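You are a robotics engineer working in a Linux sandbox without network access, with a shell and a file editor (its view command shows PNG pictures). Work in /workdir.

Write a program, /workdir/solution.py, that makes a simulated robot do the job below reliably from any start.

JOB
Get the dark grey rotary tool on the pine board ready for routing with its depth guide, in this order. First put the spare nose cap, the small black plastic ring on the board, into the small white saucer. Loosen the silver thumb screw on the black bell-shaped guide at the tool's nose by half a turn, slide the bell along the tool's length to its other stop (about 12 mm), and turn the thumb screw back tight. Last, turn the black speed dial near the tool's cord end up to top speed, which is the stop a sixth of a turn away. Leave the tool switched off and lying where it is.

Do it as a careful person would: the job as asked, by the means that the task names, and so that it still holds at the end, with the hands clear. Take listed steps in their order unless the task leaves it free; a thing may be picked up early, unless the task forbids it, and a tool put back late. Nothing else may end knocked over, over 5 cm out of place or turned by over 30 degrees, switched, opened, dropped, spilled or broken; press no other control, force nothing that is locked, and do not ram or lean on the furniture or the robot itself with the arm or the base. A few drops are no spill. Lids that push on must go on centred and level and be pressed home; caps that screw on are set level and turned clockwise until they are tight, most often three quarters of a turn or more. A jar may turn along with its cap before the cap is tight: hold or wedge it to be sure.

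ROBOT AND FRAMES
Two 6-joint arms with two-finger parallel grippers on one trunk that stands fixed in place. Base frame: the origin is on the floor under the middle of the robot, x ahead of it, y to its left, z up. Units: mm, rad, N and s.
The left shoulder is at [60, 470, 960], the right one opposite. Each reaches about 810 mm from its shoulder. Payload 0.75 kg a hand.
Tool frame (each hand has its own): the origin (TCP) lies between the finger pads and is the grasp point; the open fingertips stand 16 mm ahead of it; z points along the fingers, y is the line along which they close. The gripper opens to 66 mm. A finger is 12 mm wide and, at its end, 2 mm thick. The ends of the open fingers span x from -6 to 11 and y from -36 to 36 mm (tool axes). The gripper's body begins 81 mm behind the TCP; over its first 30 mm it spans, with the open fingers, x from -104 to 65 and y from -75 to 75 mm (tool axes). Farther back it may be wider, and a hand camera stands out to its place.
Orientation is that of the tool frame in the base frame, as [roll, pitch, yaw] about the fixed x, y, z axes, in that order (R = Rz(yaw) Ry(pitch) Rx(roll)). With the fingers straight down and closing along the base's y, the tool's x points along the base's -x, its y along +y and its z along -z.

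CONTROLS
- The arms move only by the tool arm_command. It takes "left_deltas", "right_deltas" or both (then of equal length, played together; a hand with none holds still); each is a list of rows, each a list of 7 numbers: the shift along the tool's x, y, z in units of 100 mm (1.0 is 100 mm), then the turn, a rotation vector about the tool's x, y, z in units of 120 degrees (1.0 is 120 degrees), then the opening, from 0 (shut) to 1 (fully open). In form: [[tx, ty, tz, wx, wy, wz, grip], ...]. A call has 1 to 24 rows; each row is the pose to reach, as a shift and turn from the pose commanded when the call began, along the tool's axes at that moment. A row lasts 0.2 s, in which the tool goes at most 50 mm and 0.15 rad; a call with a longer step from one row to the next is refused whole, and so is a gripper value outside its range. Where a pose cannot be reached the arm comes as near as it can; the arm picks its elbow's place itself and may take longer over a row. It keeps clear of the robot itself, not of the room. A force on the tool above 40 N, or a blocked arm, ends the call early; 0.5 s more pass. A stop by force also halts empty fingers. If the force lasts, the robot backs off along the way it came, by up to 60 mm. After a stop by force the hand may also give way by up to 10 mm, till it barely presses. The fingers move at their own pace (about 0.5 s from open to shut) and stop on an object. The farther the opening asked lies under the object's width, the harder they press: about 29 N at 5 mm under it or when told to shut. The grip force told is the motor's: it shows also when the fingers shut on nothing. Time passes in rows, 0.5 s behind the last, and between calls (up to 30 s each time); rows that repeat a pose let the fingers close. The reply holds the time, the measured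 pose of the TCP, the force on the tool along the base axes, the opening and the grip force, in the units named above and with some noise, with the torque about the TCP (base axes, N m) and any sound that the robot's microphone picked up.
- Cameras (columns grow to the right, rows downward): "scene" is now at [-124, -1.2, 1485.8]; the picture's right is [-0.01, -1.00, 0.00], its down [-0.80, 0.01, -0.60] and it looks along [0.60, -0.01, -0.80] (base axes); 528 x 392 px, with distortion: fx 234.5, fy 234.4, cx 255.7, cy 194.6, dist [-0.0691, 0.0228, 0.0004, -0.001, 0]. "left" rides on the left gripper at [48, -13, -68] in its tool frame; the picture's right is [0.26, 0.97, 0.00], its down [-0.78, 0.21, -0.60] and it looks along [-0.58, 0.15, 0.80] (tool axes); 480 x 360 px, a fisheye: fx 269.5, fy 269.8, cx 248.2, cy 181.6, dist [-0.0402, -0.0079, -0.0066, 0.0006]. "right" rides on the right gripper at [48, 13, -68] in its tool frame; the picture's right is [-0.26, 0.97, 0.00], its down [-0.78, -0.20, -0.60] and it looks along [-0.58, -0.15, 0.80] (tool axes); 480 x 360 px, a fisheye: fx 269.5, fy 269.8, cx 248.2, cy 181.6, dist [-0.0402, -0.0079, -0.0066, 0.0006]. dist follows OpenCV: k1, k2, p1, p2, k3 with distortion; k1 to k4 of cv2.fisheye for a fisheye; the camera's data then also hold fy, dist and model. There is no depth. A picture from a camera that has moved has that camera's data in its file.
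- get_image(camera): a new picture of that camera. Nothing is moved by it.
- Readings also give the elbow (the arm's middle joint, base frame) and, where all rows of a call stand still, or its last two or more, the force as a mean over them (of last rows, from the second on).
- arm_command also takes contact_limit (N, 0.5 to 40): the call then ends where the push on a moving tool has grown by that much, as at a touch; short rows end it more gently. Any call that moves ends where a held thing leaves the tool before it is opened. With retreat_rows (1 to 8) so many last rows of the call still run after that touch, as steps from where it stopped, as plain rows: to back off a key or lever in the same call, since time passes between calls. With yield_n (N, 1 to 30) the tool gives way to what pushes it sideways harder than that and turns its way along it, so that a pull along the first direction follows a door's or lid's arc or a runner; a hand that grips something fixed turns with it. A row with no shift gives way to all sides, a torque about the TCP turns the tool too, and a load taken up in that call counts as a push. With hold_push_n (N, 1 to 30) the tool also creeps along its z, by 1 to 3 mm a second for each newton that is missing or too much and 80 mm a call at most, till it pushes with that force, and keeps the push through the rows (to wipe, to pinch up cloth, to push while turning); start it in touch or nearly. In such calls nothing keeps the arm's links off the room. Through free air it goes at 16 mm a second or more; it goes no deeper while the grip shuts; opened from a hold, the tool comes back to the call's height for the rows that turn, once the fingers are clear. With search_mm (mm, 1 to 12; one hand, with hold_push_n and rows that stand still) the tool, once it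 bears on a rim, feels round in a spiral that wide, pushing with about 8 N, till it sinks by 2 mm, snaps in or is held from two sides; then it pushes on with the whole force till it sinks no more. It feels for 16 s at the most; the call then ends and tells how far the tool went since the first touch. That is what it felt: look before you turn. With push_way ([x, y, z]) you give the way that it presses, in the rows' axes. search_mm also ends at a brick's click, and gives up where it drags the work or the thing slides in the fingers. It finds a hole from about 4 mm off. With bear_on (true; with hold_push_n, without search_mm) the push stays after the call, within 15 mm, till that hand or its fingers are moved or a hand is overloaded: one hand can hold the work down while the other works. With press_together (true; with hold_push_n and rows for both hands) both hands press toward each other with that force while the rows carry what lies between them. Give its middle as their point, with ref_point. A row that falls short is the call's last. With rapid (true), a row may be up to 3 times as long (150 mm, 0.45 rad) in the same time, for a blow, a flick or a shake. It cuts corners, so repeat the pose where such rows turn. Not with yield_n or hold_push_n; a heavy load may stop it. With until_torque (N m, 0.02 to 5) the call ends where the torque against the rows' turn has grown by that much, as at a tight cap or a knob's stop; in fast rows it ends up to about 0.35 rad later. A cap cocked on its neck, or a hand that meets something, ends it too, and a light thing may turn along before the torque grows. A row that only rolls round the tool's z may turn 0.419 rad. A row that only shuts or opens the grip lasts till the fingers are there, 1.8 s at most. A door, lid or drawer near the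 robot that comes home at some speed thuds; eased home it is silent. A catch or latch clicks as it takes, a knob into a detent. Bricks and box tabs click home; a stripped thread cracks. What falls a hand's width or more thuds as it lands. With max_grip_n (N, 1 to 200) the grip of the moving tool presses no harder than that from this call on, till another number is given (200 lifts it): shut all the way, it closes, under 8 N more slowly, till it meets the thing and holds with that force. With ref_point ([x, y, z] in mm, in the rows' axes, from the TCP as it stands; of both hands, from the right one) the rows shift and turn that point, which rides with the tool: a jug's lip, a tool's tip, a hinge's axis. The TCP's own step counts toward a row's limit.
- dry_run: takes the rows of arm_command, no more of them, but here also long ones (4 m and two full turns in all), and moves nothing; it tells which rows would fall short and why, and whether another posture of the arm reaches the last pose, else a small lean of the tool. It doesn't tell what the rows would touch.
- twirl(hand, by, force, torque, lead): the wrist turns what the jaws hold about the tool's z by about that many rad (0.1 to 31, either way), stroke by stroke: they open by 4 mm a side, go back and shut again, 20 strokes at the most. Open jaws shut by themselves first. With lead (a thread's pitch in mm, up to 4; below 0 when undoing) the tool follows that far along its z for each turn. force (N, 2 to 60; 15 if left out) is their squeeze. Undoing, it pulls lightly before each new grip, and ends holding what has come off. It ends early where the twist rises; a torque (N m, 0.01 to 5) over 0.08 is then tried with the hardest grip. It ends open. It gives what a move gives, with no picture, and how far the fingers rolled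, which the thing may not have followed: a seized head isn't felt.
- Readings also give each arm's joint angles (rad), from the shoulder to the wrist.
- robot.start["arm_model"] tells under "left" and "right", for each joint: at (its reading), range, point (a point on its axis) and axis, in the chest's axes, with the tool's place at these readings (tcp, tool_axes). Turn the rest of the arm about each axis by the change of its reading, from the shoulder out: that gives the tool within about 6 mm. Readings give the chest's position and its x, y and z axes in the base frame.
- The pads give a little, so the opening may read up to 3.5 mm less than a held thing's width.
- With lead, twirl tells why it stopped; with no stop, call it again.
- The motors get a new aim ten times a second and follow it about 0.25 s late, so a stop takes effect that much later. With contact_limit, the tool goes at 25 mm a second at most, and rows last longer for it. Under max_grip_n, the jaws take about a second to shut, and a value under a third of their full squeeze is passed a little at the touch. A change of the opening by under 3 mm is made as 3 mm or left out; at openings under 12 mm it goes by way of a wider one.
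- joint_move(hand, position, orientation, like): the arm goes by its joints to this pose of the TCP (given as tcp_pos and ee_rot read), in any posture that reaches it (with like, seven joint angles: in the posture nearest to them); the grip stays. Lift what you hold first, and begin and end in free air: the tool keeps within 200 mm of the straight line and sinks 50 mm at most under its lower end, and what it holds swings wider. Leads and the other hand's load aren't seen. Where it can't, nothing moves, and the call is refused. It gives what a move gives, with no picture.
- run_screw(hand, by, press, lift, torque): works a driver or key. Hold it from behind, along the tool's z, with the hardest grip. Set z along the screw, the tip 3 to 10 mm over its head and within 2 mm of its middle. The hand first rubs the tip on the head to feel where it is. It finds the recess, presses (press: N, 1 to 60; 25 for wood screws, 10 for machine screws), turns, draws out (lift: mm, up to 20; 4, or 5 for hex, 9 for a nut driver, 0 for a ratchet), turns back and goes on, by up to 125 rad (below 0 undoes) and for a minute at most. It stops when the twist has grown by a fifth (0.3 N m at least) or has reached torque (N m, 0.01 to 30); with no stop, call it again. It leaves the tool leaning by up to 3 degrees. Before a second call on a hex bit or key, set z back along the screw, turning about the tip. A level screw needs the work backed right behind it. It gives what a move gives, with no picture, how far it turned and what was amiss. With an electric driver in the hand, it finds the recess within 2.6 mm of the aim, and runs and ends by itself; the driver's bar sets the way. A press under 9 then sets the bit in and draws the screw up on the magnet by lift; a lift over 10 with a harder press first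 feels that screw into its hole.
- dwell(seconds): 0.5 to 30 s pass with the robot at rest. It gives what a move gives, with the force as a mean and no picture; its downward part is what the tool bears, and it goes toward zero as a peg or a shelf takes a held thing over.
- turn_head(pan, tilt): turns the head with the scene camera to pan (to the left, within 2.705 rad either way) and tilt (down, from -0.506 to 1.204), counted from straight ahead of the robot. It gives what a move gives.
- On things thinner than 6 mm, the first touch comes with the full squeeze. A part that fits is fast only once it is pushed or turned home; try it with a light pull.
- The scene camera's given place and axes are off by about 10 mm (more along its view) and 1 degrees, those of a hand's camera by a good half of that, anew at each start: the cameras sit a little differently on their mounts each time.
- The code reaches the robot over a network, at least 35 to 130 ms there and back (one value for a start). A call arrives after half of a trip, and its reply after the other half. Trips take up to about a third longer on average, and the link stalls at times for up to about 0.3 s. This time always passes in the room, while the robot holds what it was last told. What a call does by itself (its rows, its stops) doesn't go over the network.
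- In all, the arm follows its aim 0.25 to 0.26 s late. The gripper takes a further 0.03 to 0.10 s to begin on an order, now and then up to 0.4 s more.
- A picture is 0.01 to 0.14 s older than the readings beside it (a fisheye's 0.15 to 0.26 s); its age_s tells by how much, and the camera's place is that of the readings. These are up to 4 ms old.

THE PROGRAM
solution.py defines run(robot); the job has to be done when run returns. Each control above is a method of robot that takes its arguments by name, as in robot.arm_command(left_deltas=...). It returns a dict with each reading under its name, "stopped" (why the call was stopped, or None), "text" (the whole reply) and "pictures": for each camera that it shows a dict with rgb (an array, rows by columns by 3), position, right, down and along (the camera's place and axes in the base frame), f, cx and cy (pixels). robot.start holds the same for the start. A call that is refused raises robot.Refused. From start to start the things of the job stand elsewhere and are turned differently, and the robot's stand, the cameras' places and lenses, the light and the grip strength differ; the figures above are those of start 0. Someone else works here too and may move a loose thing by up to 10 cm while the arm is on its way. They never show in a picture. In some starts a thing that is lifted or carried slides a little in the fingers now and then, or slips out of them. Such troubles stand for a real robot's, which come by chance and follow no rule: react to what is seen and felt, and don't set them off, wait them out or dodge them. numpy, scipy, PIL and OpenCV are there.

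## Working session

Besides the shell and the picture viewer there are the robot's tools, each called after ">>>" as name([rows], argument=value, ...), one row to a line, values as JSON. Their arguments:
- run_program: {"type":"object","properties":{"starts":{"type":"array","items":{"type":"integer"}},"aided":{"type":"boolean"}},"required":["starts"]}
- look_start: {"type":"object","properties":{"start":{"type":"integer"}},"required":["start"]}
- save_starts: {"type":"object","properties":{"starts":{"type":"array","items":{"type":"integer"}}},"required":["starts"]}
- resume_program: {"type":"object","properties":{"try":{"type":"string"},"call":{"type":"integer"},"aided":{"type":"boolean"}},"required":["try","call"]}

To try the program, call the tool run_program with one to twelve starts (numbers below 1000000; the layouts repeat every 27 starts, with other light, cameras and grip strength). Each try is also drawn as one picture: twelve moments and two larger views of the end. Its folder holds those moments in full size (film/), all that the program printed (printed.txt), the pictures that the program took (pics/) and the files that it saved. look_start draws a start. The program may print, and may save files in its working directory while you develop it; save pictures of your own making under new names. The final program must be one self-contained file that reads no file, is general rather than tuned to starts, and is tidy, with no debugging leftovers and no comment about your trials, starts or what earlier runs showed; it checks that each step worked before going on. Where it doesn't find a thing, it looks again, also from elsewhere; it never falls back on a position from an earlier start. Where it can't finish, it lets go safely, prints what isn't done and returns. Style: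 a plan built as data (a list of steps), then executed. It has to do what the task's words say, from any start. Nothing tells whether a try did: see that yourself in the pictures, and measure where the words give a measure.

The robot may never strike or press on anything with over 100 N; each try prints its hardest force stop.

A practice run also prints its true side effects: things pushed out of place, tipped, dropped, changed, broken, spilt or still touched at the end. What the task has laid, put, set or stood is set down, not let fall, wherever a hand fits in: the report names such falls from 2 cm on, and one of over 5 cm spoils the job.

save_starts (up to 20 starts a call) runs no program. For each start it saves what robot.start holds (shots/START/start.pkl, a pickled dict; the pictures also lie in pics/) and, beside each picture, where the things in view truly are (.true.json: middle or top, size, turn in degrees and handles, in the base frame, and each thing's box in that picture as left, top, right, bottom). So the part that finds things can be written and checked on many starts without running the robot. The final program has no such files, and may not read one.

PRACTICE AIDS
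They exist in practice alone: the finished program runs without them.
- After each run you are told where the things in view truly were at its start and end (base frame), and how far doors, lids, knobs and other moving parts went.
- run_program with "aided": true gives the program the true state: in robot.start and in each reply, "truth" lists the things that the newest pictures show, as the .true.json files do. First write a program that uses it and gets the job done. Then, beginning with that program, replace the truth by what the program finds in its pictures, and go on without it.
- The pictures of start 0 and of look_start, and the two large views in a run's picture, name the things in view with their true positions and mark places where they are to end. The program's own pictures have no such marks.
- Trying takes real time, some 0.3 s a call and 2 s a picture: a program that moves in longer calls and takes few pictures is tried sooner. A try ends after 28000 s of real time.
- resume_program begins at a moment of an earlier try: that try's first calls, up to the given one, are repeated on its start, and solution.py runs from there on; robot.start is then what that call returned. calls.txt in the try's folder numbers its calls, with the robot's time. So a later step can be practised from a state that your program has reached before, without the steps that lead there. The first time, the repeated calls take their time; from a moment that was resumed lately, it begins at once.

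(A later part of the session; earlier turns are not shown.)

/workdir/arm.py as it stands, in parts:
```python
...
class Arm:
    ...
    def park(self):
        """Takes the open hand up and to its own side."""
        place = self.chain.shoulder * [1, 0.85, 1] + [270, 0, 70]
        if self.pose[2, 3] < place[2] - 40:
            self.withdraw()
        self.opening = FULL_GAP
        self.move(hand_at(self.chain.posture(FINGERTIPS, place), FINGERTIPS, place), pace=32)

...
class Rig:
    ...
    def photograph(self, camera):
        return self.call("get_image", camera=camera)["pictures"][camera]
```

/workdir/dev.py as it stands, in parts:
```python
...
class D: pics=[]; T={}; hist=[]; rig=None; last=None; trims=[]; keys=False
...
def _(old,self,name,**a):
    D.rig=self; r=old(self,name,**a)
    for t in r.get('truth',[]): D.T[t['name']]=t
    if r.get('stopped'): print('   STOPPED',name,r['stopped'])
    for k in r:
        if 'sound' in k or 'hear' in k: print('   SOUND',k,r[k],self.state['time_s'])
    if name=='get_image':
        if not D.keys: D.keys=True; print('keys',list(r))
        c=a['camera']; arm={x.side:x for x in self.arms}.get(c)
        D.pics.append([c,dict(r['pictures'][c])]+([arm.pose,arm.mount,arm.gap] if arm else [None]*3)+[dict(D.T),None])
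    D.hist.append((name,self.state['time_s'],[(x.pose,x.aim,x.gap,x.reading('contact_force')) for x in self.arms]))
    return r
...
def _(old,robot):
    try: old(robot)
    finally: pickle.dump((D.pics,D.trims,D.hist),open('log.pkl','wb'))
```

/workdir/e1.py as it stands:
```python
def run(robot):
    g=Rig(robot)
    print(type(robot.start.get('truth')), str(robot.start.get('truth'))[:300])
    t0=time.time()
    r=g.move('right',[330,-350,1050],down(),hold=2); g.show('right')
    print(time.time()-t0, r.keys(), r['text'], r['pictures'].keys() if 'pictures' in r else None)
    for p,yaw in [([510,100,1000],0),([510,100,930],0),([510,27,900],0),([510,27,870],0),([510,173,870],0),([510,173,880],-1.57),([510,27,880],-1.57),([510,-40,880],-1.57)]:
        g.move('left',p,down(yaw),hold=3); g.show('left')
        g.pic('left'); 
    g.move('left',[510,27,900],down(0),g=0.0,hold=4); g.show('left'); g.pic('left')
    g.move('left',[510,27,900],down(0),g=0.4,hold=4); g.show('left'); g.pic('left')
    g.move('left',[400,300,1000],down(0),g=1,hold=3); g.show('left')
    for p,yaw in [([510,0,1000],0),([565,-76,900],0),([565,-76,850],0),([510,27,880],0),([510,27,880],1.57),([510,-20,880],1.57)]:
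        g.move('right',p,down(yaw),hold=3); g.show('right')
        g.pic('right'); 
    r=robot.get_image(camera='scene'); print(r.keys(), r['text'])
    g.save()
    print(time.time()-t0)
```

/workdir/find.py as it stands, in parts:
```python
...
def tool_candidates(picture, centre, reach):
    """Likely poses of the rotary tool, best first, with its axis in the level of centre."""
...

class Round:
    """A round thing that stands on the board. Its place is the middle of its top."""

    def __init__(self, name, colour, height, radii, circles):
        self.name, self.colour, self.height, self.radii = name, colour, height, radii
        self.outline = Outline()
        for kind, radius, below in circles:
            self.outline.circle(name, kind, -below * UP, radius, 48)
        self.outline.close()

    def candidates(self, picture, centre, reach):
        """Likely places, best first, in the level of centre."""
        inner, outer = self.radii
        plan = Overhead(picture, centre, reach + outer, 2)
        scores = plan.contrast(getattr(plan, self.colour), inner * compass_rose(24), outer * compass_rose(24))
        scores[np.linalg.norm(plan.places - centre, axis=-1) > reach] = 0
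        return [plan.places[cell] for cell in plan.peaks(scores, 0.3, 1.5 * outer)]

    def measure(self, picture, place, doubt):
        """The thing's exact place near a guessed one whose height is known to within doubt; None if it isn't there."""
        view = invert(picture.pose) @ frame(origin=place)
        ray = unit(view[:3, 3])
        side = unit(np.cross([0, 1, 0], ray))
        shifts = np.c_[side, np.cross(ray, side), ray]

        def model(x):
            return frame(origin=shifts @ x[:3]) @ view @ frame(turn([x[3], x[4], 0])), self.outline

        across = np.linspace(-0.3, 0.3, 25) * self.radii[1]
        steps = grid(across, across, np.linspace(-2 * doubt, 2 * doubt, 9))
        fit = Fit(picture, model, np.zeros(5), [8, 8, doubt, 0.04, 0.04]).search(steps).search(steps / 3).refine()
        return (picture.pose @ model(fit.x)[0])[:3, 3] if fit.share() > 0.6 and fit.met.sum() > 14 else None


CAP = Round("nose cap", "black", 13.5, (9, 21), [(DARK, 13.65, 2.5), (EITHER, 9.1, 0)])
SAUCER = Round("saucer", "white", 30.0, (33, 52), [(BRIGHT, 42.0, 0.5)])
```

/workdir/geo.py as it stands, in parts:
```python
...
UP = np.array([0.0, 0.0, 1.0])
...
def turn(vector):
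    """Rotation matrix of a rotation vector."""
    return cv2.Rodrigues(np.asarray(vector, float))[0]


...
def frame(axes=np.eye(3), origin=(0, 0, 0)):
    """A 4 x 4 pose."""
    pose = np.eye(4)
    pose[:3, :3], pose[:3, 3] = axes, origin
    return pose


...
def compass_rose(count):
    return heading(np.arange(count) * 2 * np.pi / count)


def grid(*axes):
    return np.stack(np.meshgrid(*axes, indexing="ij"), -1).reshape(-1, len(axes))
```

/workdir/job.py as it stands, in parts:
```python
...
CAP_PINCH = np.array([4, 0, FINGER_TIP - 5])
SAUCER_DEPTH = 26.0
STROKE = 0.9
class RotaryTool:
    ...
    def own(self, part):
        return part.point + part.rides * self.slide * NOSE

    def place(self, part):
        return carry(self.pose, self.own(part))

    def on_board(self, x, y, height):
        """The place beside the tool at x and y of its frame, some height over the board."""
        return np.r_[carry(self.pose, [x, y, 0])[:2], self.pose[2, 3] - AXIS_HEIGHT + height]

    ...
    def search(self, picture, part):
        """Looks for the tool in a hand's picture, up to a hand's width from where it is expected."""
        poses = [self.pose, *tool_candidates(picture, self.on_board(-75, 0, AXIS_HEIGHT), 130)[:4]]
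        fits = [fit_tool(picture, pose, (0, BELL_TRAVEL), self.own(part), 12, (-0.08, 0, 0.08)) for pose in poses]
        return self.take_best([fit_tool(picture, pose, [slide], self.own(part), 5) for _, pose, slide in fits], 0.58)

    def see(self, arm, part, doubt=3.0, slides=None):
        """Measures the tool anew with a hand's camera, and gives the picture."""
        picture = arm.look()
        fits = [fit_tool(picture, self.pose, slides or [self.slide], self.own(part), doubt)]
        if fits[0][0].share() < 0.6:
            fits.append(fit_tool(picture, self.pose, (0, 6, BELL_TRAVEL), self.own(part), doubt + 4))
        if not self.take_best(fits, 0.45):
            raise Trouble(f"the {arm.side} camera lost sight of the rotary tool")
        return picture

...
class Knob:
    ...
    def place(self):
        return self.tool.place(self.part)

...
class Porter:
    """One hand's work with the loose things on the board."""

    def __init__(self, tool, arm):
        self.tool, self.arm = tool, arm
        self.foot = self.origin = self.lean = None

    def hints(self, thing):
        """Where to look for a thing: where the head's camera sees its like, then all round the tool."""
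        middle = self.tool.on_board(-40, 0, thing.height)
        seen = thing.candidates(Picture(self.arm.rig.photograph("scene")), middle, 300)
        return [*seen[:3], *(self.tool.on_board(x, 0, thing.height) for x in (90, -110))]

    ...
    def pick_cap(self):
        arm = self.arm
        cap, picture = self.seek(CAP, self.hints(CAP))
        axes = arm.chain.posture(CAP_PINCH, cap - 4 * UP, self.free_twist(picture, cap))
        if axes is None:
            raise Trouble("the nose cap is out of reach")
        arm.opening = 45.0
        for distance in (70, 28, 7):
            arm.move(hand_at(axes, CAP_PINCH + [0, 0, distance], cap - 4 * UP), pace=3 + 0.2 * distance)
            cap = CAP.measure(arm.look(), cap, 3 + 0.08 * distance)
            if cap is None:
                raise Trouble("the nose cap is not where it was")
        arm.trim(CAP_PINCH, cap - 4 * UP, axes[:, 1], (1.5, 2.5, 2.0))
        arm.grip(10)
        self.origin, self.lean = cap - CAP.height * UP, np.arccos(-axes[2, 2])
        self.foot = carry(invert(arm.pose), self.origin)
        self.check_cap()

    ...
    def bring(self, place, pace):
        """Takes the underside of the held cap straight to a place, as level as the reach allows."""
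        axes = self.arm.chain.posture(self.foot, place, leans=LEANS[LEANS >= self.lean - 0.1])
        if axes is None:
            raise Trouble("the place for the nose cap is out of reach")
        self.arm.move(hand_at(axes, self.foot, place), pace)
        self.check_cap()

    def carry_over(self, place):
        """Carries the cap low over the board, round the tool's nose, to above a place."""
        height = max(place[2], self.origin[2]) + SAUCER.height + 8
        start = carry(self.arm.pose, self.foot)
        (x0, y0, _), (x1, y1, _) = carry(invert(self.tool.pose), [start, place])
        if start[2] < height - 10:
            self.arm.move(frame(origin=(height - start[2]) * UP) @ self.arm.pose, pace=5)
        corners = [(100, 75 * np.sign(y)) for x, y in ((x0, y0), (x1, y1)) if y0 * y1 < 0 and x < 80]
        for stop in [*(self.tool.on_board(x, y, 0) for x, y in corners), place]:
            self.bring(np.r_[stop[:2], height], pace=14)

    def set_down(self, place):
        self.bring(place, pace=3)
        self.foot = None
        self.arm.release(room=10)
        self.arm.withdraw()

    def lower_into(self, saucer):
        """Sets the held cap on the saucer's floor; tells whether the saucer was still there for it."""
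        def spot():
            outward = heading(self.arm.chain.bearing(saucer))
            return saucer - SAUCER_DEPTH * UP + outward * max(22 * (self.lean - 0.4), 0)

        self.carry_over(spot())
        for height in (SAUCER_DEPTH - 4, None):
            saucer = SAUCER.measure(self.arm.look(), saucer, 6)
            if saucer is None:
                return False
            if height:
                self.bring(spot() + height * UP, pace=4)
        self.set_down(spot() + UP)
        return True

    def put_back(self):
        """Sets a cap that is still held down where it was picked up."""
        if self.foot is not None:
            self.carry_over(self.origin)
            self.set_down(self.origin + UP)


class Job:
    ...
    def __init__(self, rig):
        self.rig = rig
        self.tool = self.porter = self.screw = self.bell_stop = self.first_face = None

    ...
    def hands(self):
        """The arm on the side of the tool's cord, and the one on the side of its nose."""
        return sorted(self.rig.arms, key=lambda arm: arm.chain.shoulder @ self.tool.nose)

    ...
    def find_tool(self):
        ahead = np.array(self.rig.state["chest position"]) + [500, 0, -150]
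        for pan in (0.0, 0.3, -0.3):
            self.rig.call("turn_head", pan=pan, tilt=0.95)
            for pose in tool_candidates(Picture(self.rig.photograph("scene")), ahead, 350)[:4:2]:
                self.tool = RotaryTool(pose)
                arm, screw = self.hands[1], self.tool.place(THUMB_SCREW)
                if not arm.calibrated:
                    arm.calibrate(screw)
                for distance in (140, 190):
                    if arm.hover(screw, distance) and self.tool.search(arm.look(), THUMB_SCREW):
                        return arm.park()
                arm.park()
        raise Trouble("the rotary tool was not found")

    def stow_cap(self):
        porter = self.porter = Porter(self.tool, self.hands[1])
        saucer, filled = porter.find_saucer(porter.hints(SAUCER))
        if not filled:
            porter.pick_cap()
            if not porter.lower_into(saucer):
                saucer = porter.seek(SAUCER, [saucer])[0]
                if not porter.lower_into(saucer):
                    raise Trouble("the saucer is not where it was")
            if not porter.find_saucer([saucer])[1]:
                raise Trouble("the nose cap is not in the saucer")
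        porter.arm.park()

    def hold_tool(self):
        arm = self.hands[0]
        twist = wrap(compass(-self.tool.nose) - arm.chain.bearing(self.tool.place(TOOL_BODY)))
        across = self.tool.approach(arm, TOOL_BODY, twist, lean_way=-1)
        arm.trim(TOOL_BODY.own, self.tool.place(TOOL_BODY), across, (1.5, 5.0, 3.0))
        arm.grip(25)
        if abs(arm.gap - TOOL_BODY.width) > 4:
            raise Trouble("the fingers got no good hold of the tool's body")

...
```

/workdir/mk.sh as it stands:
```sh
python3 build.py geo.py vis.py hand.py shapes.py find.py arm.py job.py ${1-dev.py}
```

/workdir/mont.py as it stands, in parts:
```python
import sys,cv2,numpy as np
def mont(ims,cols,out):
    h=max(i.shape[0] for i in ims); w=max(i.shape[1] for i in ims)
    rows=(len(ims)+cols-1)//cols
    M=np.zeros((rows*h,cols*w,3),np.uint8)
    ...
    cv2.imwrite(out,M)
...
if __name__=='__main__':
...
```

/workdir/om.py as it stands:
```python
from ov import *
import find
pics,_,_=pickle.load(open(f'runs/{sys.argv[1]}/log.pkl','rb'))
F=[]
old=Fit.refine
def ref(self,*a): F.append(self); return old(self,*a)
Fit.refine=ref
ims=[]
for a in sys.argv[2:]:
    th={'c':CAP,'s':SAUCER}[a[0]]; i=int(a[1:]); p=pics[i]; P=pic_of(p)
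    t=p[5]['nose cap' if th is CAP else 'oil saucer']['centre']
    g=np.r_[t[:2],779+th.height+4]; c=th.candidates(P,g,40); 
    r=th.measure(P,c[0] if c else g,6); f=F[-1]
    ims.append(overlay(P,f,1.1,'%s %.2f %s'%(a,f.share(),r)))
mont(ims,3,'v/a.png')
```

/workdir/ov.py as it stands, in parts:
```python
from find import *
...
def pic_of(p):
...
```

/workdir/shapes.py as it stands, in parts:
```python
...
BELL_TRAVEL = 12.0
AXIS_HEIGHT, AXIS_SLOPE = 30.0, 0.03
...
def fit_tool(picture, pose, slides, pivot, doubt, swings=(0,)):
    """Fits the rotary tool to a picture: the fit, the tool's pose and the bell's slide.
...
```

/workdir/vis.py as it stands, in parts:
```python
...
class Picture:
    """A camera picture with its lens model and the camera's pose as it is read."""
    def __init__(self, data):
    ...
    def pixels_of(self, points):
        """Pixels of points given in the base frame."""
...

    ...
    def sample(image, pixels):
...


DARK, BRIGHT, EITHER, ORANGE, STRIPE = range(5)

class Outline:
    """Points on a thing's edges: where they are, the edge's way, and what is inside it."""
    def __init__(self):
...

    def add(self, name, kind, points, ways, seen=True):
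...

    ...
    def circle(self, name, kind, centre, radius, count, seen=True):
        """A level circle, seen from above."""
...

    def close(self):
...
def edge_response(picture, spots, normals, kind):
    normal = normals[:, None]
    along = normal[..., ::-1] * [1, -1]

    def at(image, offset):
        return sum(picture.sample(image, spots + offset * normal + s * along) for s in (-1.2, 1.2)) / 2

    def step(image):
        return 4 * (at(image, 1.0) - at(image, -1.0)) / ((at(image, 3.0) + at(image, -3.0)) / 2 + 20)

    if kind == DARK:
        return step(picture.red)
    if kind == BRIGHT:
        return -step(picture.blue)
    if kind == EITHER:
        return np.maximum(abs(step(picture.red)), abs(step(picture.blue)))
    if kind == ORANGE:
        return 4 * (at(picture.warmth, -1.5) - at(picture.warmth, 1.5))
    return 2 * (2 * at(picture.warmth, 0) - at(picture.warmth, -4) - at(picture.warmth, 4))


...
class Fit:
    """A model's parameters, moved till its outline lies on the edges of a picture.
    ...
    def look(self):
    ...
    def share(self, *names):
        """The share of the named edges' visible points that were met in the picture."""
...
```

```bash
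cd /workdir && python3 - <<'E'
s=open('vis.py').read()
s=s.replace("DARK, BRIGHT, EITHER, ORANGE, STRIPE = range(5)","DARK, WHITE, EITHER, ORANGE, STRIPE = range(5)")
s=s.replace('''    if kind == DARK:
        return step(picture.red)
    if kind == BRIGHT:
        return -step(picture.blue)
''','''    def cooling():
        return 4 * (at(picture.warmth, -1.5) - at(picture.warmth, 1.5))

    if kind == DARK:
        return step(picture.red)
    if kind == WHITE:
        return np.maximum(-step(picture.blue), -cooling())
''').replace('''        return 4 * (at(picture.warmth, -1.5) - at(picture.warmth, 1.5))
    return 2''','''        return cooling()
    return 2''')
open('vis.py','w').write(s)
for f in ('shapes.py','find.py'):
    s=open(f).read().replace('BRIGHT','WHITE'); open(f,'w').write(s)
s=open('find.py').read()
s=s.replace('''if fit.share() > 0.6 and fit.met.sum() > 14 else None
''','''if fit.share() > 0.55 and fit.met.sum() > 14 else None

    def track(self, picture, place, doubt):
        """Like measure, but where the edges are unclear the thing's patch of colour will do."""
        for guess in self.candidates(picture, place, 16)[:1]:
            exact = self.measure(picture, guess, doubt)
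            return guess if exact is None else exact
        return None
''')
open('find.py','w').write(s)

s=open('job.py').read()
s=s.replace("SAUCER_DEPTH = 26.0","SAUCER_DEPTH = 22.0")
s=s.replace('''        poses = [self.pose, *tool_candidates(picture, self.on_board(-75, 0, AXIS_HEIGHT), 130)[:4]]
        fits = [fit_tool(picture, pose, (0, BELL_TRAVEL), self.own(part), 12, (-0.08, 0, 0.08)) for pose in poses]
''','''        poses = [self.pose, *tool_candidates(picture, self.on_board(-75, 0, AXIS_HEIGHT), 130)[:3]]
        fits = [fit_tool(picture, pose, (0, BELL_TRAVEL), self.own(part), 12, (-0.08, 0, 0.08)) for pose in poses]
''')
s=s.replace("def see(self, arm, part, doubt=3.0, slides=None):","def see(self, arm, part, doubt=5.0, slides=None):")
s=s.replace('''    def __init__(self, tool, arm):
        self.tool, self.arm = tool, arm
        self.foot''','''    def __init__(self, tool, arm, scene):
        self.tool, self.arm, self.scene = tool, arm, scene
        self.foot''')
s=s.replace('''        middle = self.tool.on_board(-40, 0, thing.height)
        seen = thing.candidates(Picture(self.arm.rig.photograph("scene")), middle, 300)
''','''        seen = thing.candidates(self.scene, self.tool.on_board(-40, 0, thing.height), 300)
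''')
s=s.replace("cap = CAP.measure(arm.look(), cap, 3 + 0.08 * distance)","cap = CAP.track(arm.look(), cap, 3 + 0.08 * distance)")
s=s.replace('''        height = max(place[2], self.origin[2]) + SAUCER.height + 8
''','''        height = max(place[2] - 12, self.origin[2]) + SAUCER.height + 17
''').replace("if start[2] < height - 10:","if start[2] < height - 2:")
s=s.replace('''        for height in (SAUCER_DEPTH - 4, None):
            saucer = SAUCER.measure(self.arm.look(), saucer, 6)
            if saucer is None:
                return False
            if height:
                self.bring(spot() + height * UP, pace=4)
        self.set_down(spot() + UP)
        return True
''','''        for height in (SAUCER_DEPTH - 2, 2):
            saucer = SAUCER.track(self.arm.look(), saucer, 5)
            if saucer is None:
                return False
            self.bring(spot() + height * UP, pace=3)
        self.let_go()
        return True
''')
s=s.replace('''    def set_down(self, place):
        self.bring(place, pace=3)
        self.foot = None
''','''    def let_go(self):
        self.foot = None
''').replace('''            self.set_down(self.origin + UP)
''','''            self.bring(self.origin + 2 * UP, pace=3)
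            self.let_go()
''')
s=s.replace('''        self.tool = self.porter = self.screw''','''        self.scene = self.tool = self.porter = self.screw''')
s=s.replace('''            for pose in tool_candidates(Picture(self.rig.photograph("scene")), ahead, 350)[:4:2]:
''','''            self.scene = Picture(self.rig.photograph("scene"))
            for pose in tool_candidates(self.scene, ahead, 350)[:4:2]:
''').replace("                        return arm.park()\n","                        return\n")
s=s.replace("Porter(self.tool, self.hands[1])","Porter(self.tool, self.hands[1], self.scene)").replace("        porter.arm.park()\n","")
s=s.replace('''        arm = self.hands[0]
        twist''','''        arm, other = self.hands
        other.park()
        twist''')
open('job.py','w').write(s)
s=open('dev.py').read()
s=s.replace("        if not D.keys: D.keys=True; print('keys',list(r))\n","")
s=s.replace("open('log.pkl','wb'))","open('log.pkl','wb')); print('real %.0f s'%(time.time()-t0),'\\n'+'.'*2600)").replace("    try: old(robot)","    t0=time.time()\n    try: old(robot)")
open('dev.py','w').write(s)
E
python3 om.py 020_start0 s12 s13 s14 s16 s27 s28; sh mk.sh
```

```text
(no output)
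```

View /workdir/v/a.png

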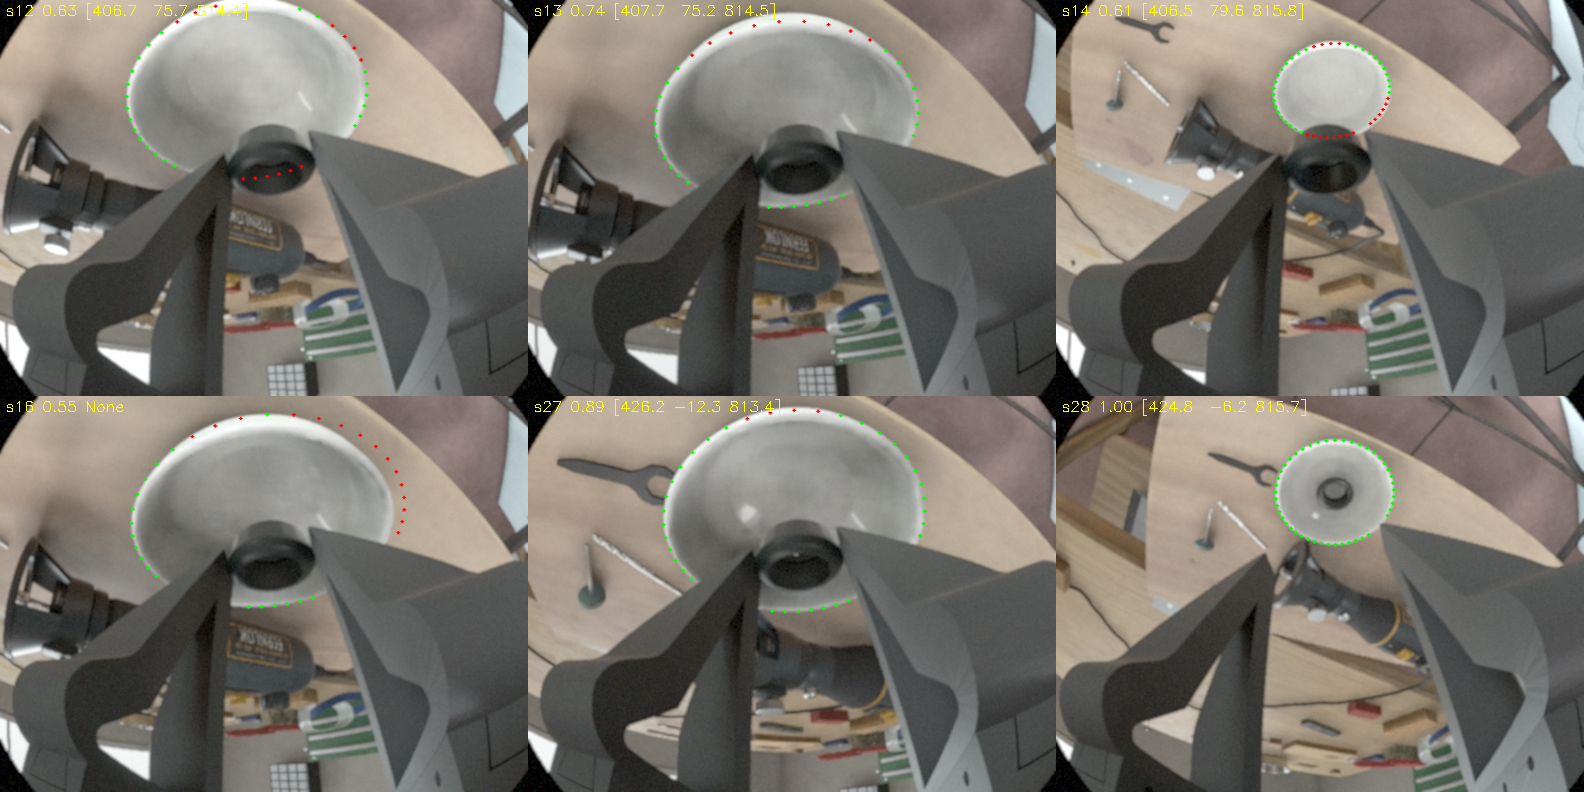

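```bash
cd /workdir && python3 - <<'E'
from ov import *
pics,_,_=pickle.load(open('runs/020_start0/log.pkl','rb'))
ims=[]
for i,c in ((6,[406.2,80.3,818]),(14,[406.5,79.6,815.8]),(12,[406.7,75.7,814.4]),(16,[407.5,75.5,814.4]),(20,[425.3,-6.7,815.8]),(27,[426.2,-12.3,813.4])):
    P=pic_of(pics[i]); st=np.arange(-55,55.1,0.25)
    pl=np.array(c)+grid(st,st,[0]).reshape(len(st),-1,3)
    im=np.uint8(P.sample(P.rgb,P.pixels_of(pl)))[...,::-1].copy()
    for a in compass_rose(36): cv2.circle(im,(int(220+168*a[1]),int(220+168*a[0])),1,(0,0,255),-1)
    ims.append(im)
mont(ims,3,'v/a.png'); print(pics[6][5]['oil saucer'])
E
```

```text
{'name': 'oil saucer', 'centre': [411.0, 71.0, 794.0], 'size': [85.0, 83.0, 30.0], 'yaw': -180.0, 'tilt': 0, 'foot_top_z': [779.0, 809.0]}
```

View /workdir/v/a.png

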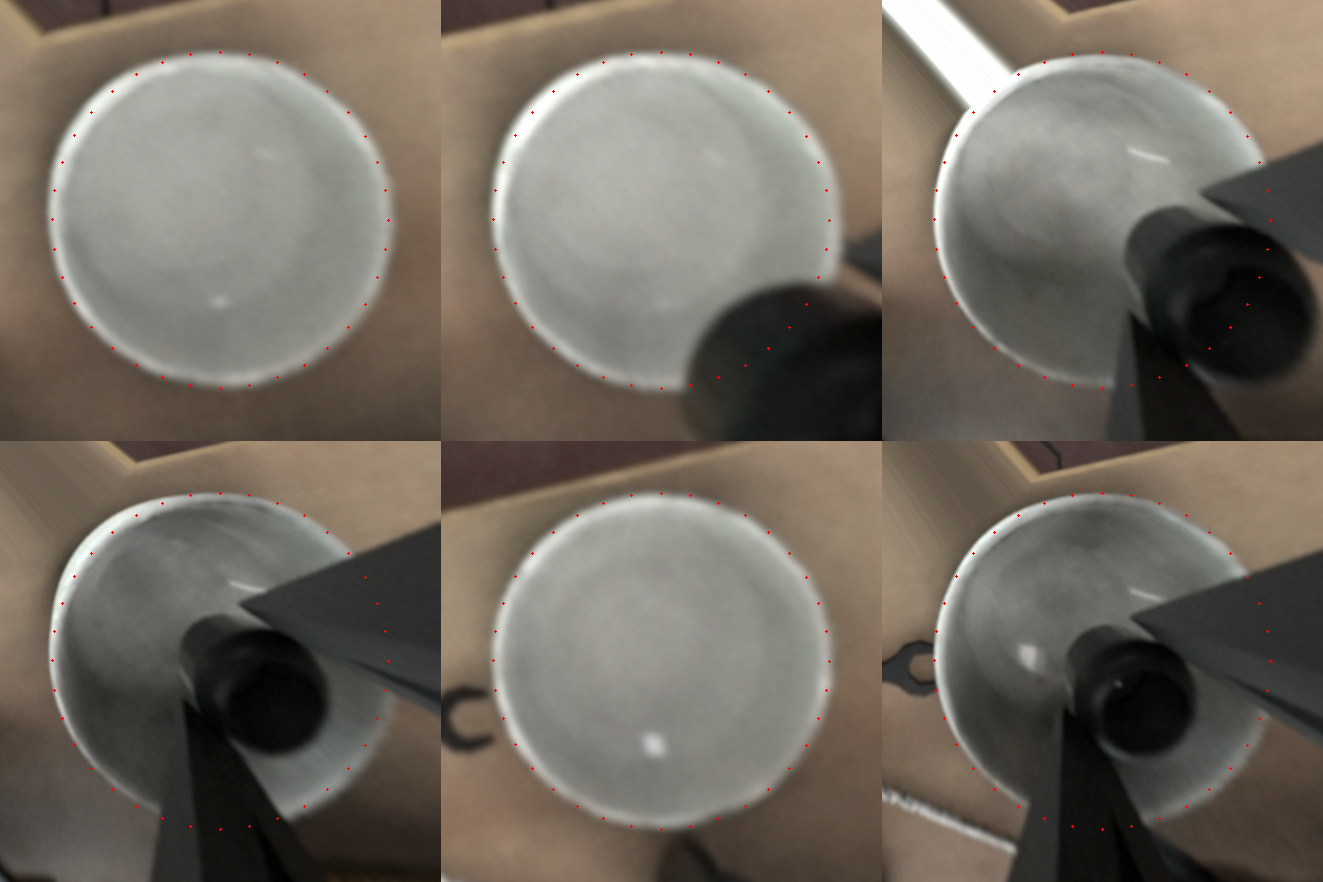

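```bash
cd /workdir && python3 - <<'E'
s=open('find.py').read()
a=s.index("class Round:"); b=s.index("    def candidates(")
s=s[:a]+'''class Round:
    """A round thing that stands on the board. Its place is the middle of its top.

    Its colour shows at the first of radii and not at the second. wall lists radii with their depths under the top.
    """

    def __init__(self, name, colour, height, radii, wall, bore=None):
        self.name, self.colour, self.height, self.radii = name, colour, height, radii
        self.wall, self.bore = np.array(wall), bore

    def outline(self, eye):
        """The thing's edges as seen from a point, given from its place."""
        outline, out = Outline(), compass_rose(48)
        radius, below = self.wall.T
        bulge = (radius - (out @ eye)[:, None]) / (eye[2] + below)
        widest = bulge.argmax(1)[:, None]
        outline.add(self.name, DARK if self.colour == "black" else WHITE,
                    radius[widest] * out - below[widest] * UP, np.cross(UP, out))
        if self.bore:
            outline.circle(self.name, EITHER, np.zeros(3), self.bore, 48)
        return outline.close()

'''+s[b:]
s=s.replace('''        shifts = np.c_[side, np.cross(ray, side), ray]
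''','''        shifts, outline = np.c_[side, np.cross(ray, side), ray], self.outline(picture.pose[:3, 3] - place)
''').replace("frame(turn([x[3], x[4], 0])), self.outline","frame(turn([x[3], x[4], 0])), outline")
a=s.index("CAP = Round")
s=s[:a]+'''CAP = Round("nose cap", "black", 13.5, (9, 21), [(13.65, 2.5), (11.7, 13.5)], bore=9.1)
SAUCER = Round("saucer", "white", 30.0, (33, 52), [(42.0, 0.5), (40.5, 7), (36, 15)])
'''
open('find.py','w').write(s)
E
python3 om.py 020_start0 s6 s12 s13 s14 s16 s27 c8 c9 c11 c22 c23 c25
```

```text
(no output)
```

View /workdir/v/a.png

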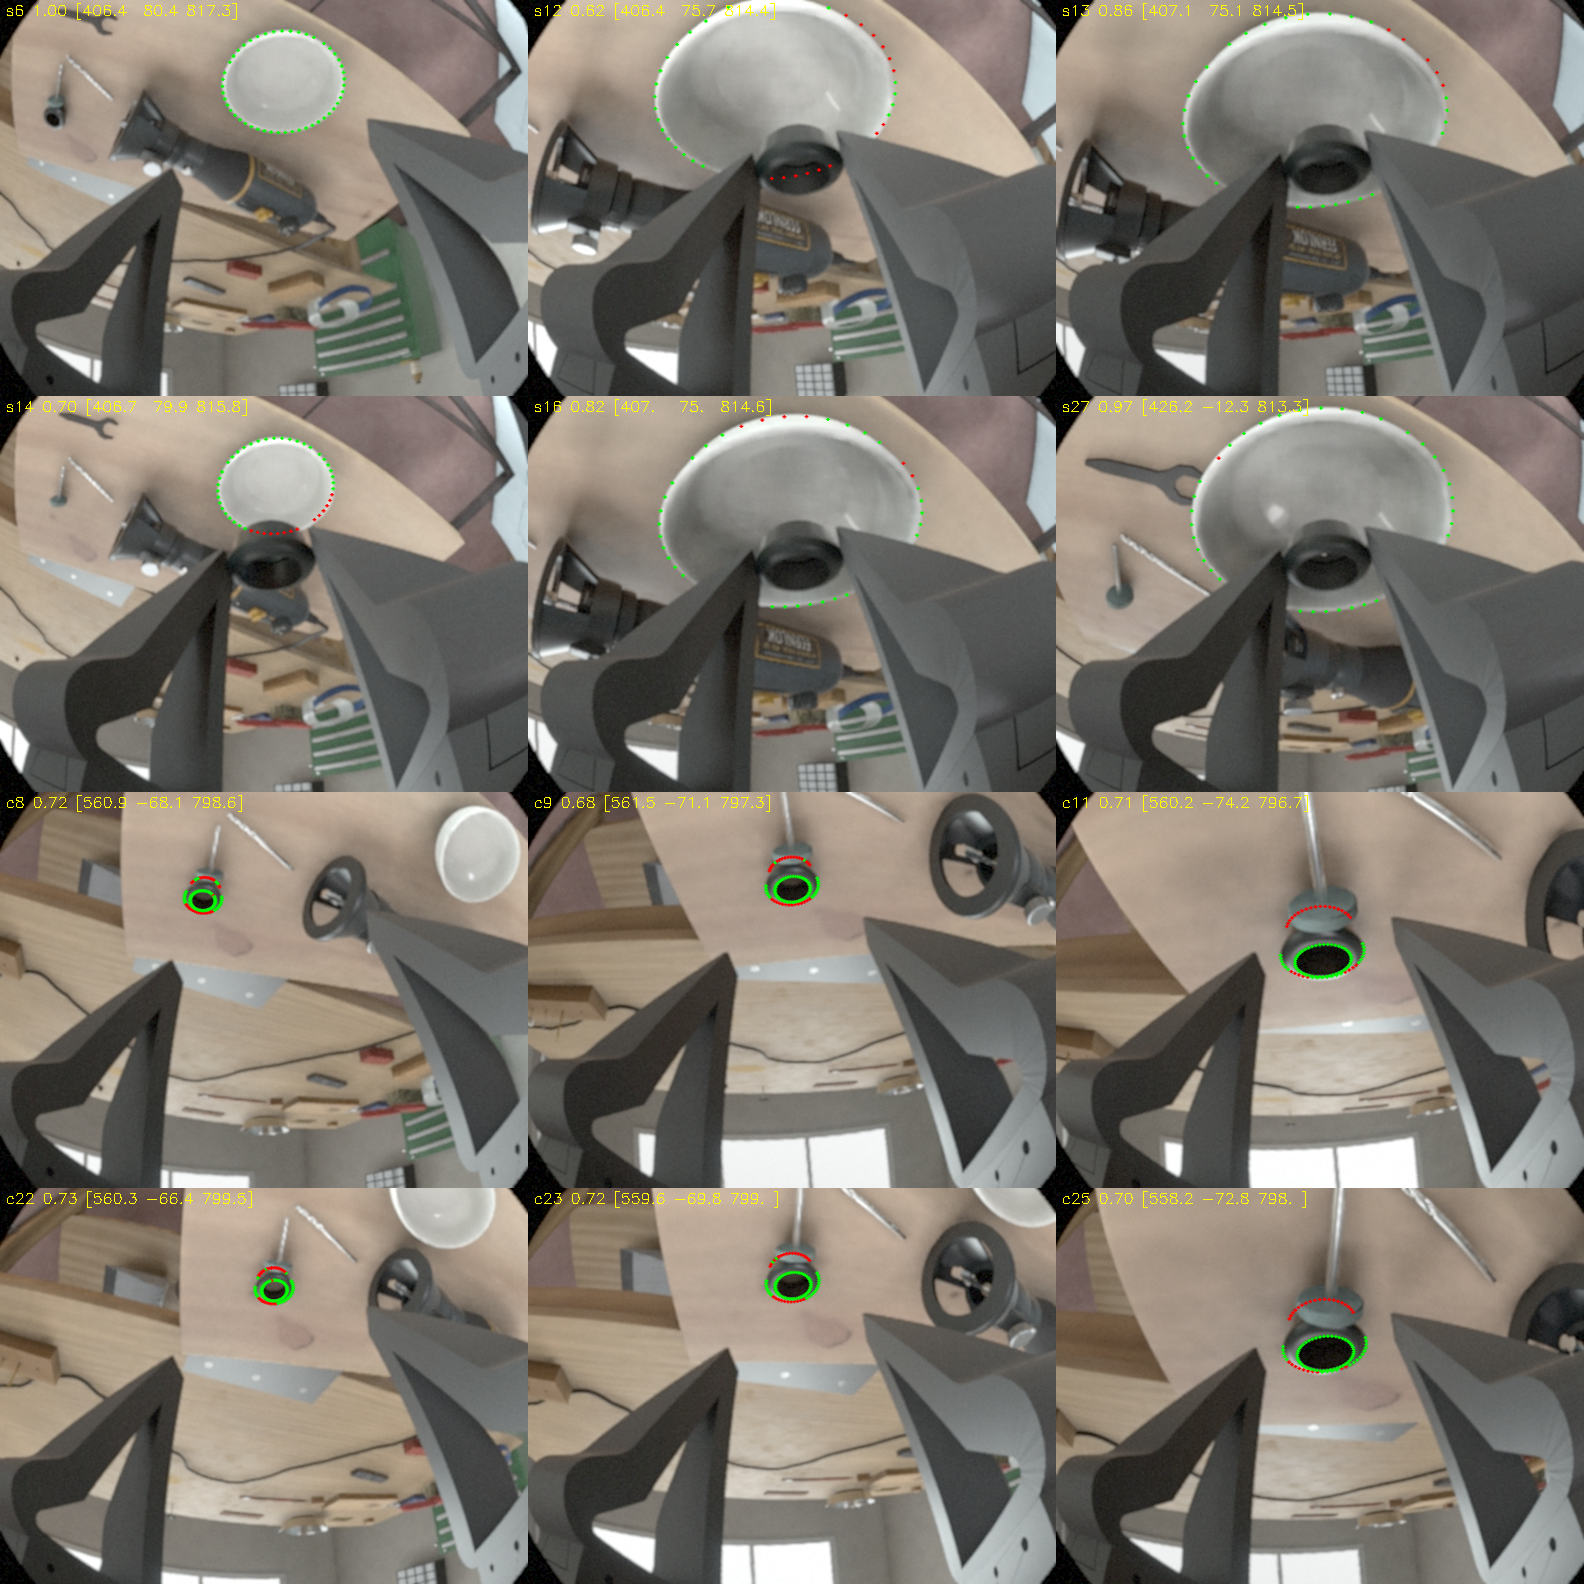

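```bash
cd /workdir && cat > tc.py <<'E'
from ov import *
F=[]
old=Fit.refine
def ref(self,*a): F.append(self); return old(self,*a)
Fit.refine=ref
S=[]
for run,idx in [('020_start0',[8,9,10,11,22,23,25])]+[(f'019_start{k}',[3,4,5]) for k in (1,3,5,10,13,17)]:
    pics,_,_=pickle.load(open(f'runs/{run}/log.pkl','rb'))
    for i in idx:
        P=pic_of(pics[i]); g=np.r_[pics[i][5]['nose cap']['centre'][:2],794]
        c=CAP.candidates(P,g,30)
        if c: S.append((P,c[0]))
print(len(S))
for wall,bore in [([(13.65,2.5),(11.7,13.5)],9.1),([(12.6,.6),(13.65,2.5),(11.7,13.5)],9.1),([(12,.3),(13.65,2.5),(11.7,13.5)],9.1),([(11.3,0),(13.65,2.5),(11.7,13.5)],9.1),([(11.3,0),(13,1.2),(13.65,3),(11.7,13.5)],9.1),([(12,.3),(13.65,2.5)],9.1),([(11.3,0),(13,1.2),(13.65,3)],9.1),([(11.3,0),(13,1.2),(13.65,3)],9.4),([(11.3,0),(13,1.2),(13.65,3)],8.8)]:
    th=Round('c','black',13.5,(9,21),wall,bore); o=[]
    for P,c in S:
        th.measure(P,c,8); o.append(F[-1].share())
    print(wall,bore,'mean %.2f min %.2f'%(np.mean(o),min(o)))
E
python3 tc.py
```

```text
25
[(13.65, 2.5), (11.7, 13.5)] 9.1 mean 0.80 min 0.68
[(12.6, 0.6), (13.65, 2.5), (11.7, 13.5)] 9.1 mean 0.78 min 0.60
[(12, 0.3), (13.65, 2.5), (11.7, 13.5)] 9.1 mean 0.79 min 0.61
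[(11.3, 0), (13.65, 2.5), (11.7, 13.5)] 9.1 mean 0.79 min 0.62
[(11.3, 0), (13, 1.2), (13.65, 3), (11.7, 13.5)] 9.1 mean 0.78 min 0.61
[(12, 0.3), (13.65, 2.5)] 9.1 mean 0.88 min 0.69
[(11.3, 0), (13, 1.2), (13.65, 3)] 9.1 mean 0.89 min 0.70
[(11.3, 0), (13, 1.2), (13.65, 3)] 9.4 mean 0.88 min 0.72
[(11.3, 0), (13, 1.2), (13.65, 3)] 8.8 mean 0.86 min 0.69
```

```bash
cd /workdir && sed -i 's/\[(13.65, 2.5), (11.7, 13.5)\], bore=9.1/[(11.3, 0), (13, 1.2), (13.65, 3)], bore=9.2/' find.py && sh mk.sh
```

```text
(no output)
```

>>> run_program(starts=[1,3,7,17], aided=true)

```text
start 1: the program ran to its end; ended at 393 s after 254 calls; force stops 0; side effects: none; picture: runs/021_start1/film.png
truly, at the start (base frame, mm): nose cap middle [515.0, -26.0, 786.0], turned 90.0 degrees; oil saucer middle [348.0, 194.0, 794.0], turned 69.0 degrees; depth guide thumb screw middle [460.0, 77.0, 838.0], turned to 0.0 degrees (shut 0.0, open 180.0); depth guide bell middle [460.0, 60.0, 812.0], slid to -0.0 (shut 0.0, open 12.0); rotary tool speed dial middle [460.0, 223.0, 835.0], turned to 120.0 degrees (shut 0.0, open 180.0); collet wrench middle [410.0, -37.0, 780.0], turned 99.0 degrees; rotary tool power switch middle [460.0, 189.0, 834.0], slid to 0.0 (shut 0.0, open 13.0); spiral cutting bit middle [459.0, -8.0, 780.0], turned 163.0 degrees; disc grinding stone middle [478.0, -34.0, 785.0], turned -74.0 degrees; rotary tool middle [460.0, 186.0, 805.0], turned -180.0 degrees; depth guide middle [460.0, 79.0, 808.0], turned -180.0 degrees; shaft lock button middle [460.0, 106.0, 825.0], slid to -0.0 (shut 0.0, open 3.0); pine board middle [437.0, 133.0, 769.0], turned 104.0 degrees; polishing compound block middle [690.0, 350.0, 771.0], turned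 96.0 degrees; sanding block middle [690.0, 490.0, 775.0], turned 170.0 degrees
truly, at the end (base frame, mm): nose cap middle [330.0, 167.0, 794.0], turned 133.0 degrees; oil saucer middle [340.0, 181.0, 794.0], turned 69.0 degrees; depth guide bell middle [457.0, 49.0, 812.0], slid to 12.0 (shut 0.0, open 12.0); rotary tool speed dial middle [458.0, 223.0, 836.0], turned to 180.0 degrees (shut 0.0, open 180.0); rotary tool middle [457.0, 186.0, 806.0], turned 180.0 degrees; shaft lock button middle [457.0, 107.0, 825.0], slid to -0.0 (shut 0.0, open 3.0); pine board middle [437.0, 133.0, 769.0], turned 104.0 degrees; depth guide middle [457.0, 80.0, 808.0], turned 180.0 degrees; rotary tool plug middle [685.0, -500.0, 808.0], turned 90.0 degrees; sanding drum middle [700.0, -410.0, 786.0], turned 90.0 degrees; wire brush wheel middle [700.0, -378.0, 784.0], turned 90.0 degrees; felt polishing bob middle [700.0, -346.0, 785.0], turned 90.0 degrees
truly, parts that move: depth guide thumb screw turns from 0 (shut) to 180 (open) degrees: 0 at the start, 0 to 180 on the way, 0 at the end; depth guide bell slides from 0 (shut) to 12 (open) mm: -0 at the start, -0 to 12 on the way, 12 at the end; rotary tool speed dial turns from 0 (shut) to 180 (open) degrees: 120 at the start, 120 to 180 on the way, 180 at the end; rotary tool power switch slides from 0 (shut) to 13 (open) mm: 0 at the start, 0 to 0 on the way, -0 at the end; shaft lock button slides from 0 (shut) to 3 (open) mm: -0 at the start, -0 to -0 on the way, -0 at the end; collet nut turns from 0 (shut) to 180 (open) degrees: 0 at the start, 0 to 0 on the way, 0 at the end; rotary tool spindle turns from 0 (shut) to 360 (open) degrees: 0 at the start, 0 to 0 on the way, -0 at the end
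................................................................................................................................................................................................................................................................................................................................................................................................................................................................................................................................................................................................................................................................................................................................................................................................................................................................................................................................................................................................................................................................................................................................................................................................................................................................................................................................................................................................................................................................................................................................................................................................................................................................................................................................................................................................................................................................................................................................................................................................................................................................................................................................................................................................................................................................................................................................................................................................................................................................................................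...................................................................................................

start 3: the program ran to its end; ended at 375 s after 254 calls; force stops 0; side effects: none; picture: runs/021_start3/film.png
truly, at the start (base frame, mm): nose cap middle [565.0, -76.0, 786.0], turned 90.0 degrees; oil saucer middle [439.0, -60.0, 795.0], turned 169.0 degrees; depth guide thumb screw middle [510.0, 27.0, 838.0], turned to 0.0 degrees (shut 0.0, open 180.0); depth guide bell middle [510.0, 10.0, 812.0], slid to -0.0 (shut 0.0, open 12.0); rotary tool speed dial middle [510.0, 173.0, 835.0], turned to 120.0 degrees (shut 0.0, open 180.0); rotary tool power switch middle [510.0, 139.0, 834.0], slid to 0.0 (shut 0.0, open 13.0); rotary tool middle [510.0, 136.0, 805.0], turned -180.0 degrees; depth guide middle [510.0, 29.0, 808.0], turned -180.0 degrees; pine board middle [487.0, 83.0, 769.0], turned 104.0 degrees; spiral cutting bit middle [509.0, -58.0, 780.0], turned 163.0 degrees; disc grinding stone middle [528.0, -84.0, 785.0], turned -74.0 degrees
truly, at the end (base frame, mm): nose cap middle [441.0, -56.0, 795.0], turned 116.0 degrees; oil saucer middle [438.0, -59.0, 795.0], turned 170.0 degrees; depth guide bell middle [504.0, -2.0, 812.0], slid to 12.0 (shut 0.0, open 12.0); rotary tool speed dial middle [508.0, 173.0, 836.0], turned to 180.0 degrees (shut 0.0, open 180.0); rotary tool middle [507.0, 136.0, 806.0], turned 179.0 degrees; shaft lock button middle [505.0, 56.0, 825.0], slid to -0.0 (shut 0.0, open 3.0); pine board middle [487.0, 83.0, 769.0], turned 104.0 degrees
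truly, parts that move: depth guide thumb screw turns from 0 (shut) to 180 (open) degrees: 0 at the start, 0 to 180 on the way, 0 at the end; depth guide bell slides from 0 (shut) to 12 (open) mm: -0 at the start, -0 to 12 on the way, 12 at the end; rotary tool speed dial turns from 0 (shut) to 180 (open) degrees: 120 at the start, 120 to 180 on the way, 180 at the end; rotary tool power switch slides from 0 (shut) to 13 (open) mm: 0 at the start, 0 to 0 on the way, -0 at the end; shaft lock button slides from 0 (shut) to 3 (open) mm: -0 at the start, -0 to -0 on the way, -0 at the end; collet nut turns from 0 (shut) to 180 (open) degrees: 0 at the start, 0 to 0 on the way, -0 at the end; rotary tool spindle turns from 0 (shut) to 360 (open) degrees: 0 at the start, 0 to 0 on the way, 0 at the end
.......................................................................................................................................................................................................................................................................................................................................................................................................................................................................................................................................................................................................................................................................................................................................................................................................................................................................................................................................................................................................................................................................................................................................................................................................................................................................................................................................................................................................................................................................................................................................................................................................................................................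............................................................................................................................................................................................................................................................................................................................................................................................................................................................................................................................................................................................................................................................................................................................................................................................................................................................................................................................................

start 7: the program ran to its end; ended at 460 s after 267 calls; force stops 0; side effects: none; picture: runs/021_start7/film.png
truly, at the start (base frame, mm): nose cap middle [565.0, -26.0, 786.0], turned 90.0 degrees; oil saucer middle [444.0, 16.0, 794.0], turned -2.0 degrees; depth guide bell middle [510.0, 61.0, 812.0], slid to -0.0 (shut 0.0, open 12.0); rotary tool speed dial middle [510.0, 223.0, 835.0], turned to 120.0 degrees (shut 0.0, open 180.0); rotary tool power switch middle [510.0, 189.0, 834.0], slid to 0.0 (shut 0.0, open 13.0); collet wrench middle [460.0, -37.0, 780.0], turned 99.0 degrees; rotary tool middle [510.0, 186.0, 805.0], turned -180.0 degrees; spiral cutting bit middle [509.0, -8.0, 780.0], turned 163.0 degrees; disc grinding stone middle [528.0, -34.0, 785.0], turned -74.0 degrees; pine board middle [487.0, 133.0, 769.0], turned 104.0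 degrees; depth guide middle [510.0, 79.0, 808.0], turned -180.0 degrees; polishing compound block middle [740.0, 350.0, 771.0], turned 96.0 degrees
truly, at the end (base frame, mm): nose cap middle [447.0, 19.0, 794.0], turned 110.0 degrees; oil saucer middle [444.0, 16.0, 794.0], turned -2.0 degrees; depth guide bell middle [513.0, 63.0, 812.0], slid to 0.0 (shut 0.0, open 12.0); rotary tool speed dial middle [513.0, 225.0, 836.0], turned to 120.0 degrees (shut 0.0, open 180.0); rotary tool power switch middle [513.0, 191.0, 835.0], slid to 0.0 (shut 0.0, open 13.0); rotary tool middle [513.0, 188.0, 806.0], turned -180.0 degrees; pine board middle [487.0, 133.0, 769.0], turned 104.0 degrees; depth guide middle [513.0, 82.0, 809.0], turned -180.0 degrees
truly, parts that move: depth guide bell slides from 0 (shut) to 12 (open) mm: -0 at the start, -0 to -0 on the way, 0 at the end; rotary tool speed dial turns from 0 (shut) to 180 (open) degrees: 120 at the start, 120 to 120 on the way, 120 at the end; rotary tool power switch slides from 0 (shut) to 13 (open) mm: 0 at the start, 0 to 0 on the way, 0 at the end; depth guide thumb screw turns from 0 (shut) to 180 (open) degrees: 0 at the start, 0 to 0.6 on the way, 0.2 at the end; shaft lock button slides from 0 (shut) to 3 (open) mm: -0 at the start, -0 to -0 on the way, -0 at the end; collet nut turns from 0 (shut) to 180 (open) degrees: 0 at the start, 0 to 0 on the way, 0 at the end; rotary tool spindle turns from 0 (shut) to 360 (open) degrees: 0 at the start, 0 to 0 on the way, 0 at the end
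................................................................................................................................................................................................................................................................................................................................................................................................................................................................................................................................................................................................................................................................................................................................................................................................................................................................................................................................................................................................................................................................................................................................................................................................................................................................................................................................................................................................................................................................................................................................................................................................................................................................................................................................................................................................................................................................................................................................................................................................................................................................................................................................................................................................................................................................................................................................................................................................................................................................................................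...................................................................................................

start 17: the program ran to its end; ended at 533 s after 330 calls; force stops 0; side effects: none; picture: runs/021_start17/film.png
truly, at the start (base frame, mm): nose cap middle [615.0, -76.0, 786.0], turned 90.0 degrees; oil saucer middle [457.0, 109.0, 794.0], turned 130.0 degrees; depth guide bell middle [560.0, 10.0, 812.0], slid to -0.0 (shut 0.0, open 12.0); rotary tool speed dial middle [560.0, 173.0, 835.0], turned to 120.0 degrees (shut 0.0, open 180.0); rotary tool power switch middle [560.0, 139.0, 834.0], slid to 0.0 (shut 0.0, open 13.0); rotary tool middle [560.0, 136.0, 805.0], turned -180.0 degrees; pine board middle [537.0, 83.0, 769.0], turned 104.0 degrees; depth guide middle [560.0, 29.0, 808.0], turned -180.0 degrees; router bit middle [560.0, 11.0, 809.0], turned -180.0 degrees; collet wrench middle [510.0, -87.0, 780.0], turned 99.0 degrees
truly, at the end (base frame, mm): nose cap middle [462.0, 108.0, 794.0], turned 140.0 degrees; oil saucer middle [457.0, 103.0, 794.0], turned 130.0 degrees; depth guide thumb screw middle [562.0, 14.0, 838.0], turned to 0.5 degrees (shut 0.0, open 180.0); depth guide bell middle [562.0, -3.0, 812.0], slid to 12.0 (shut 0.0, open 12.0); rotary tool speed dial middle [563.0, 172.0, 836.0], turned to 180.0 degrees (shut 0.0, open 180.0); rotary tool power switch middle [563.0, 138.0, 835.0], slid to -0.0 (shut 0.0, open 13.0); rotary tool middle [563.0, 135.0, 806.0], turned 180.0 degrees; collet wrench middle [510.0, -87.0, 780.0], turned 99.0 degrees
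truly, parts that move: depth guide bell slides from 0 (shut) to 12 (open) mm: -0 at the start, -0 to 12 on the way, 12 at the end; rotary tool speed dial turns from 0 (shut) to 180 (open) degrees: 120 at the start, 120 to 180 on the way, 180 at the end; rotary tool power switch slides from 0 (shut) to 13 (open) mm: 0 at the start, 0 to 0 on the way, -0 at the end; depth guide thumb screw turns from 0 (shut) to 180 (open) degrees: 0 at the start, 0 to 180 on the way, 0.5 at the end; shaft lock button slides from 0 (shut) to 3 (open) mm: -0 at the start, -0 to -0 on the way, -0 at the end; collet nut turns from 0 (shut) to 180 (open) degrees: 0 at the start, 0 to 0 on the way, 0 at the end; rotary tool spindle turns from 0 (shut) to 360 (open) degrees: 0 at the start, 0 to 0 on the way, -0 at the end
.....................................................................................................................................................................................................................................................................................................................................................................................................................................................................................................................................................................................................................................................................................................................................................................................................................................................................................................................................................................................................................................................................................................................................................................................................................................................................................................................................................................................................................................................................................................................................................................................................................................................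..............................................................................................................................................................................................................................................................................................................................................................................................................................................................................................................................................................................................................................................................................................................................................................................................................................................................................................................................................
```

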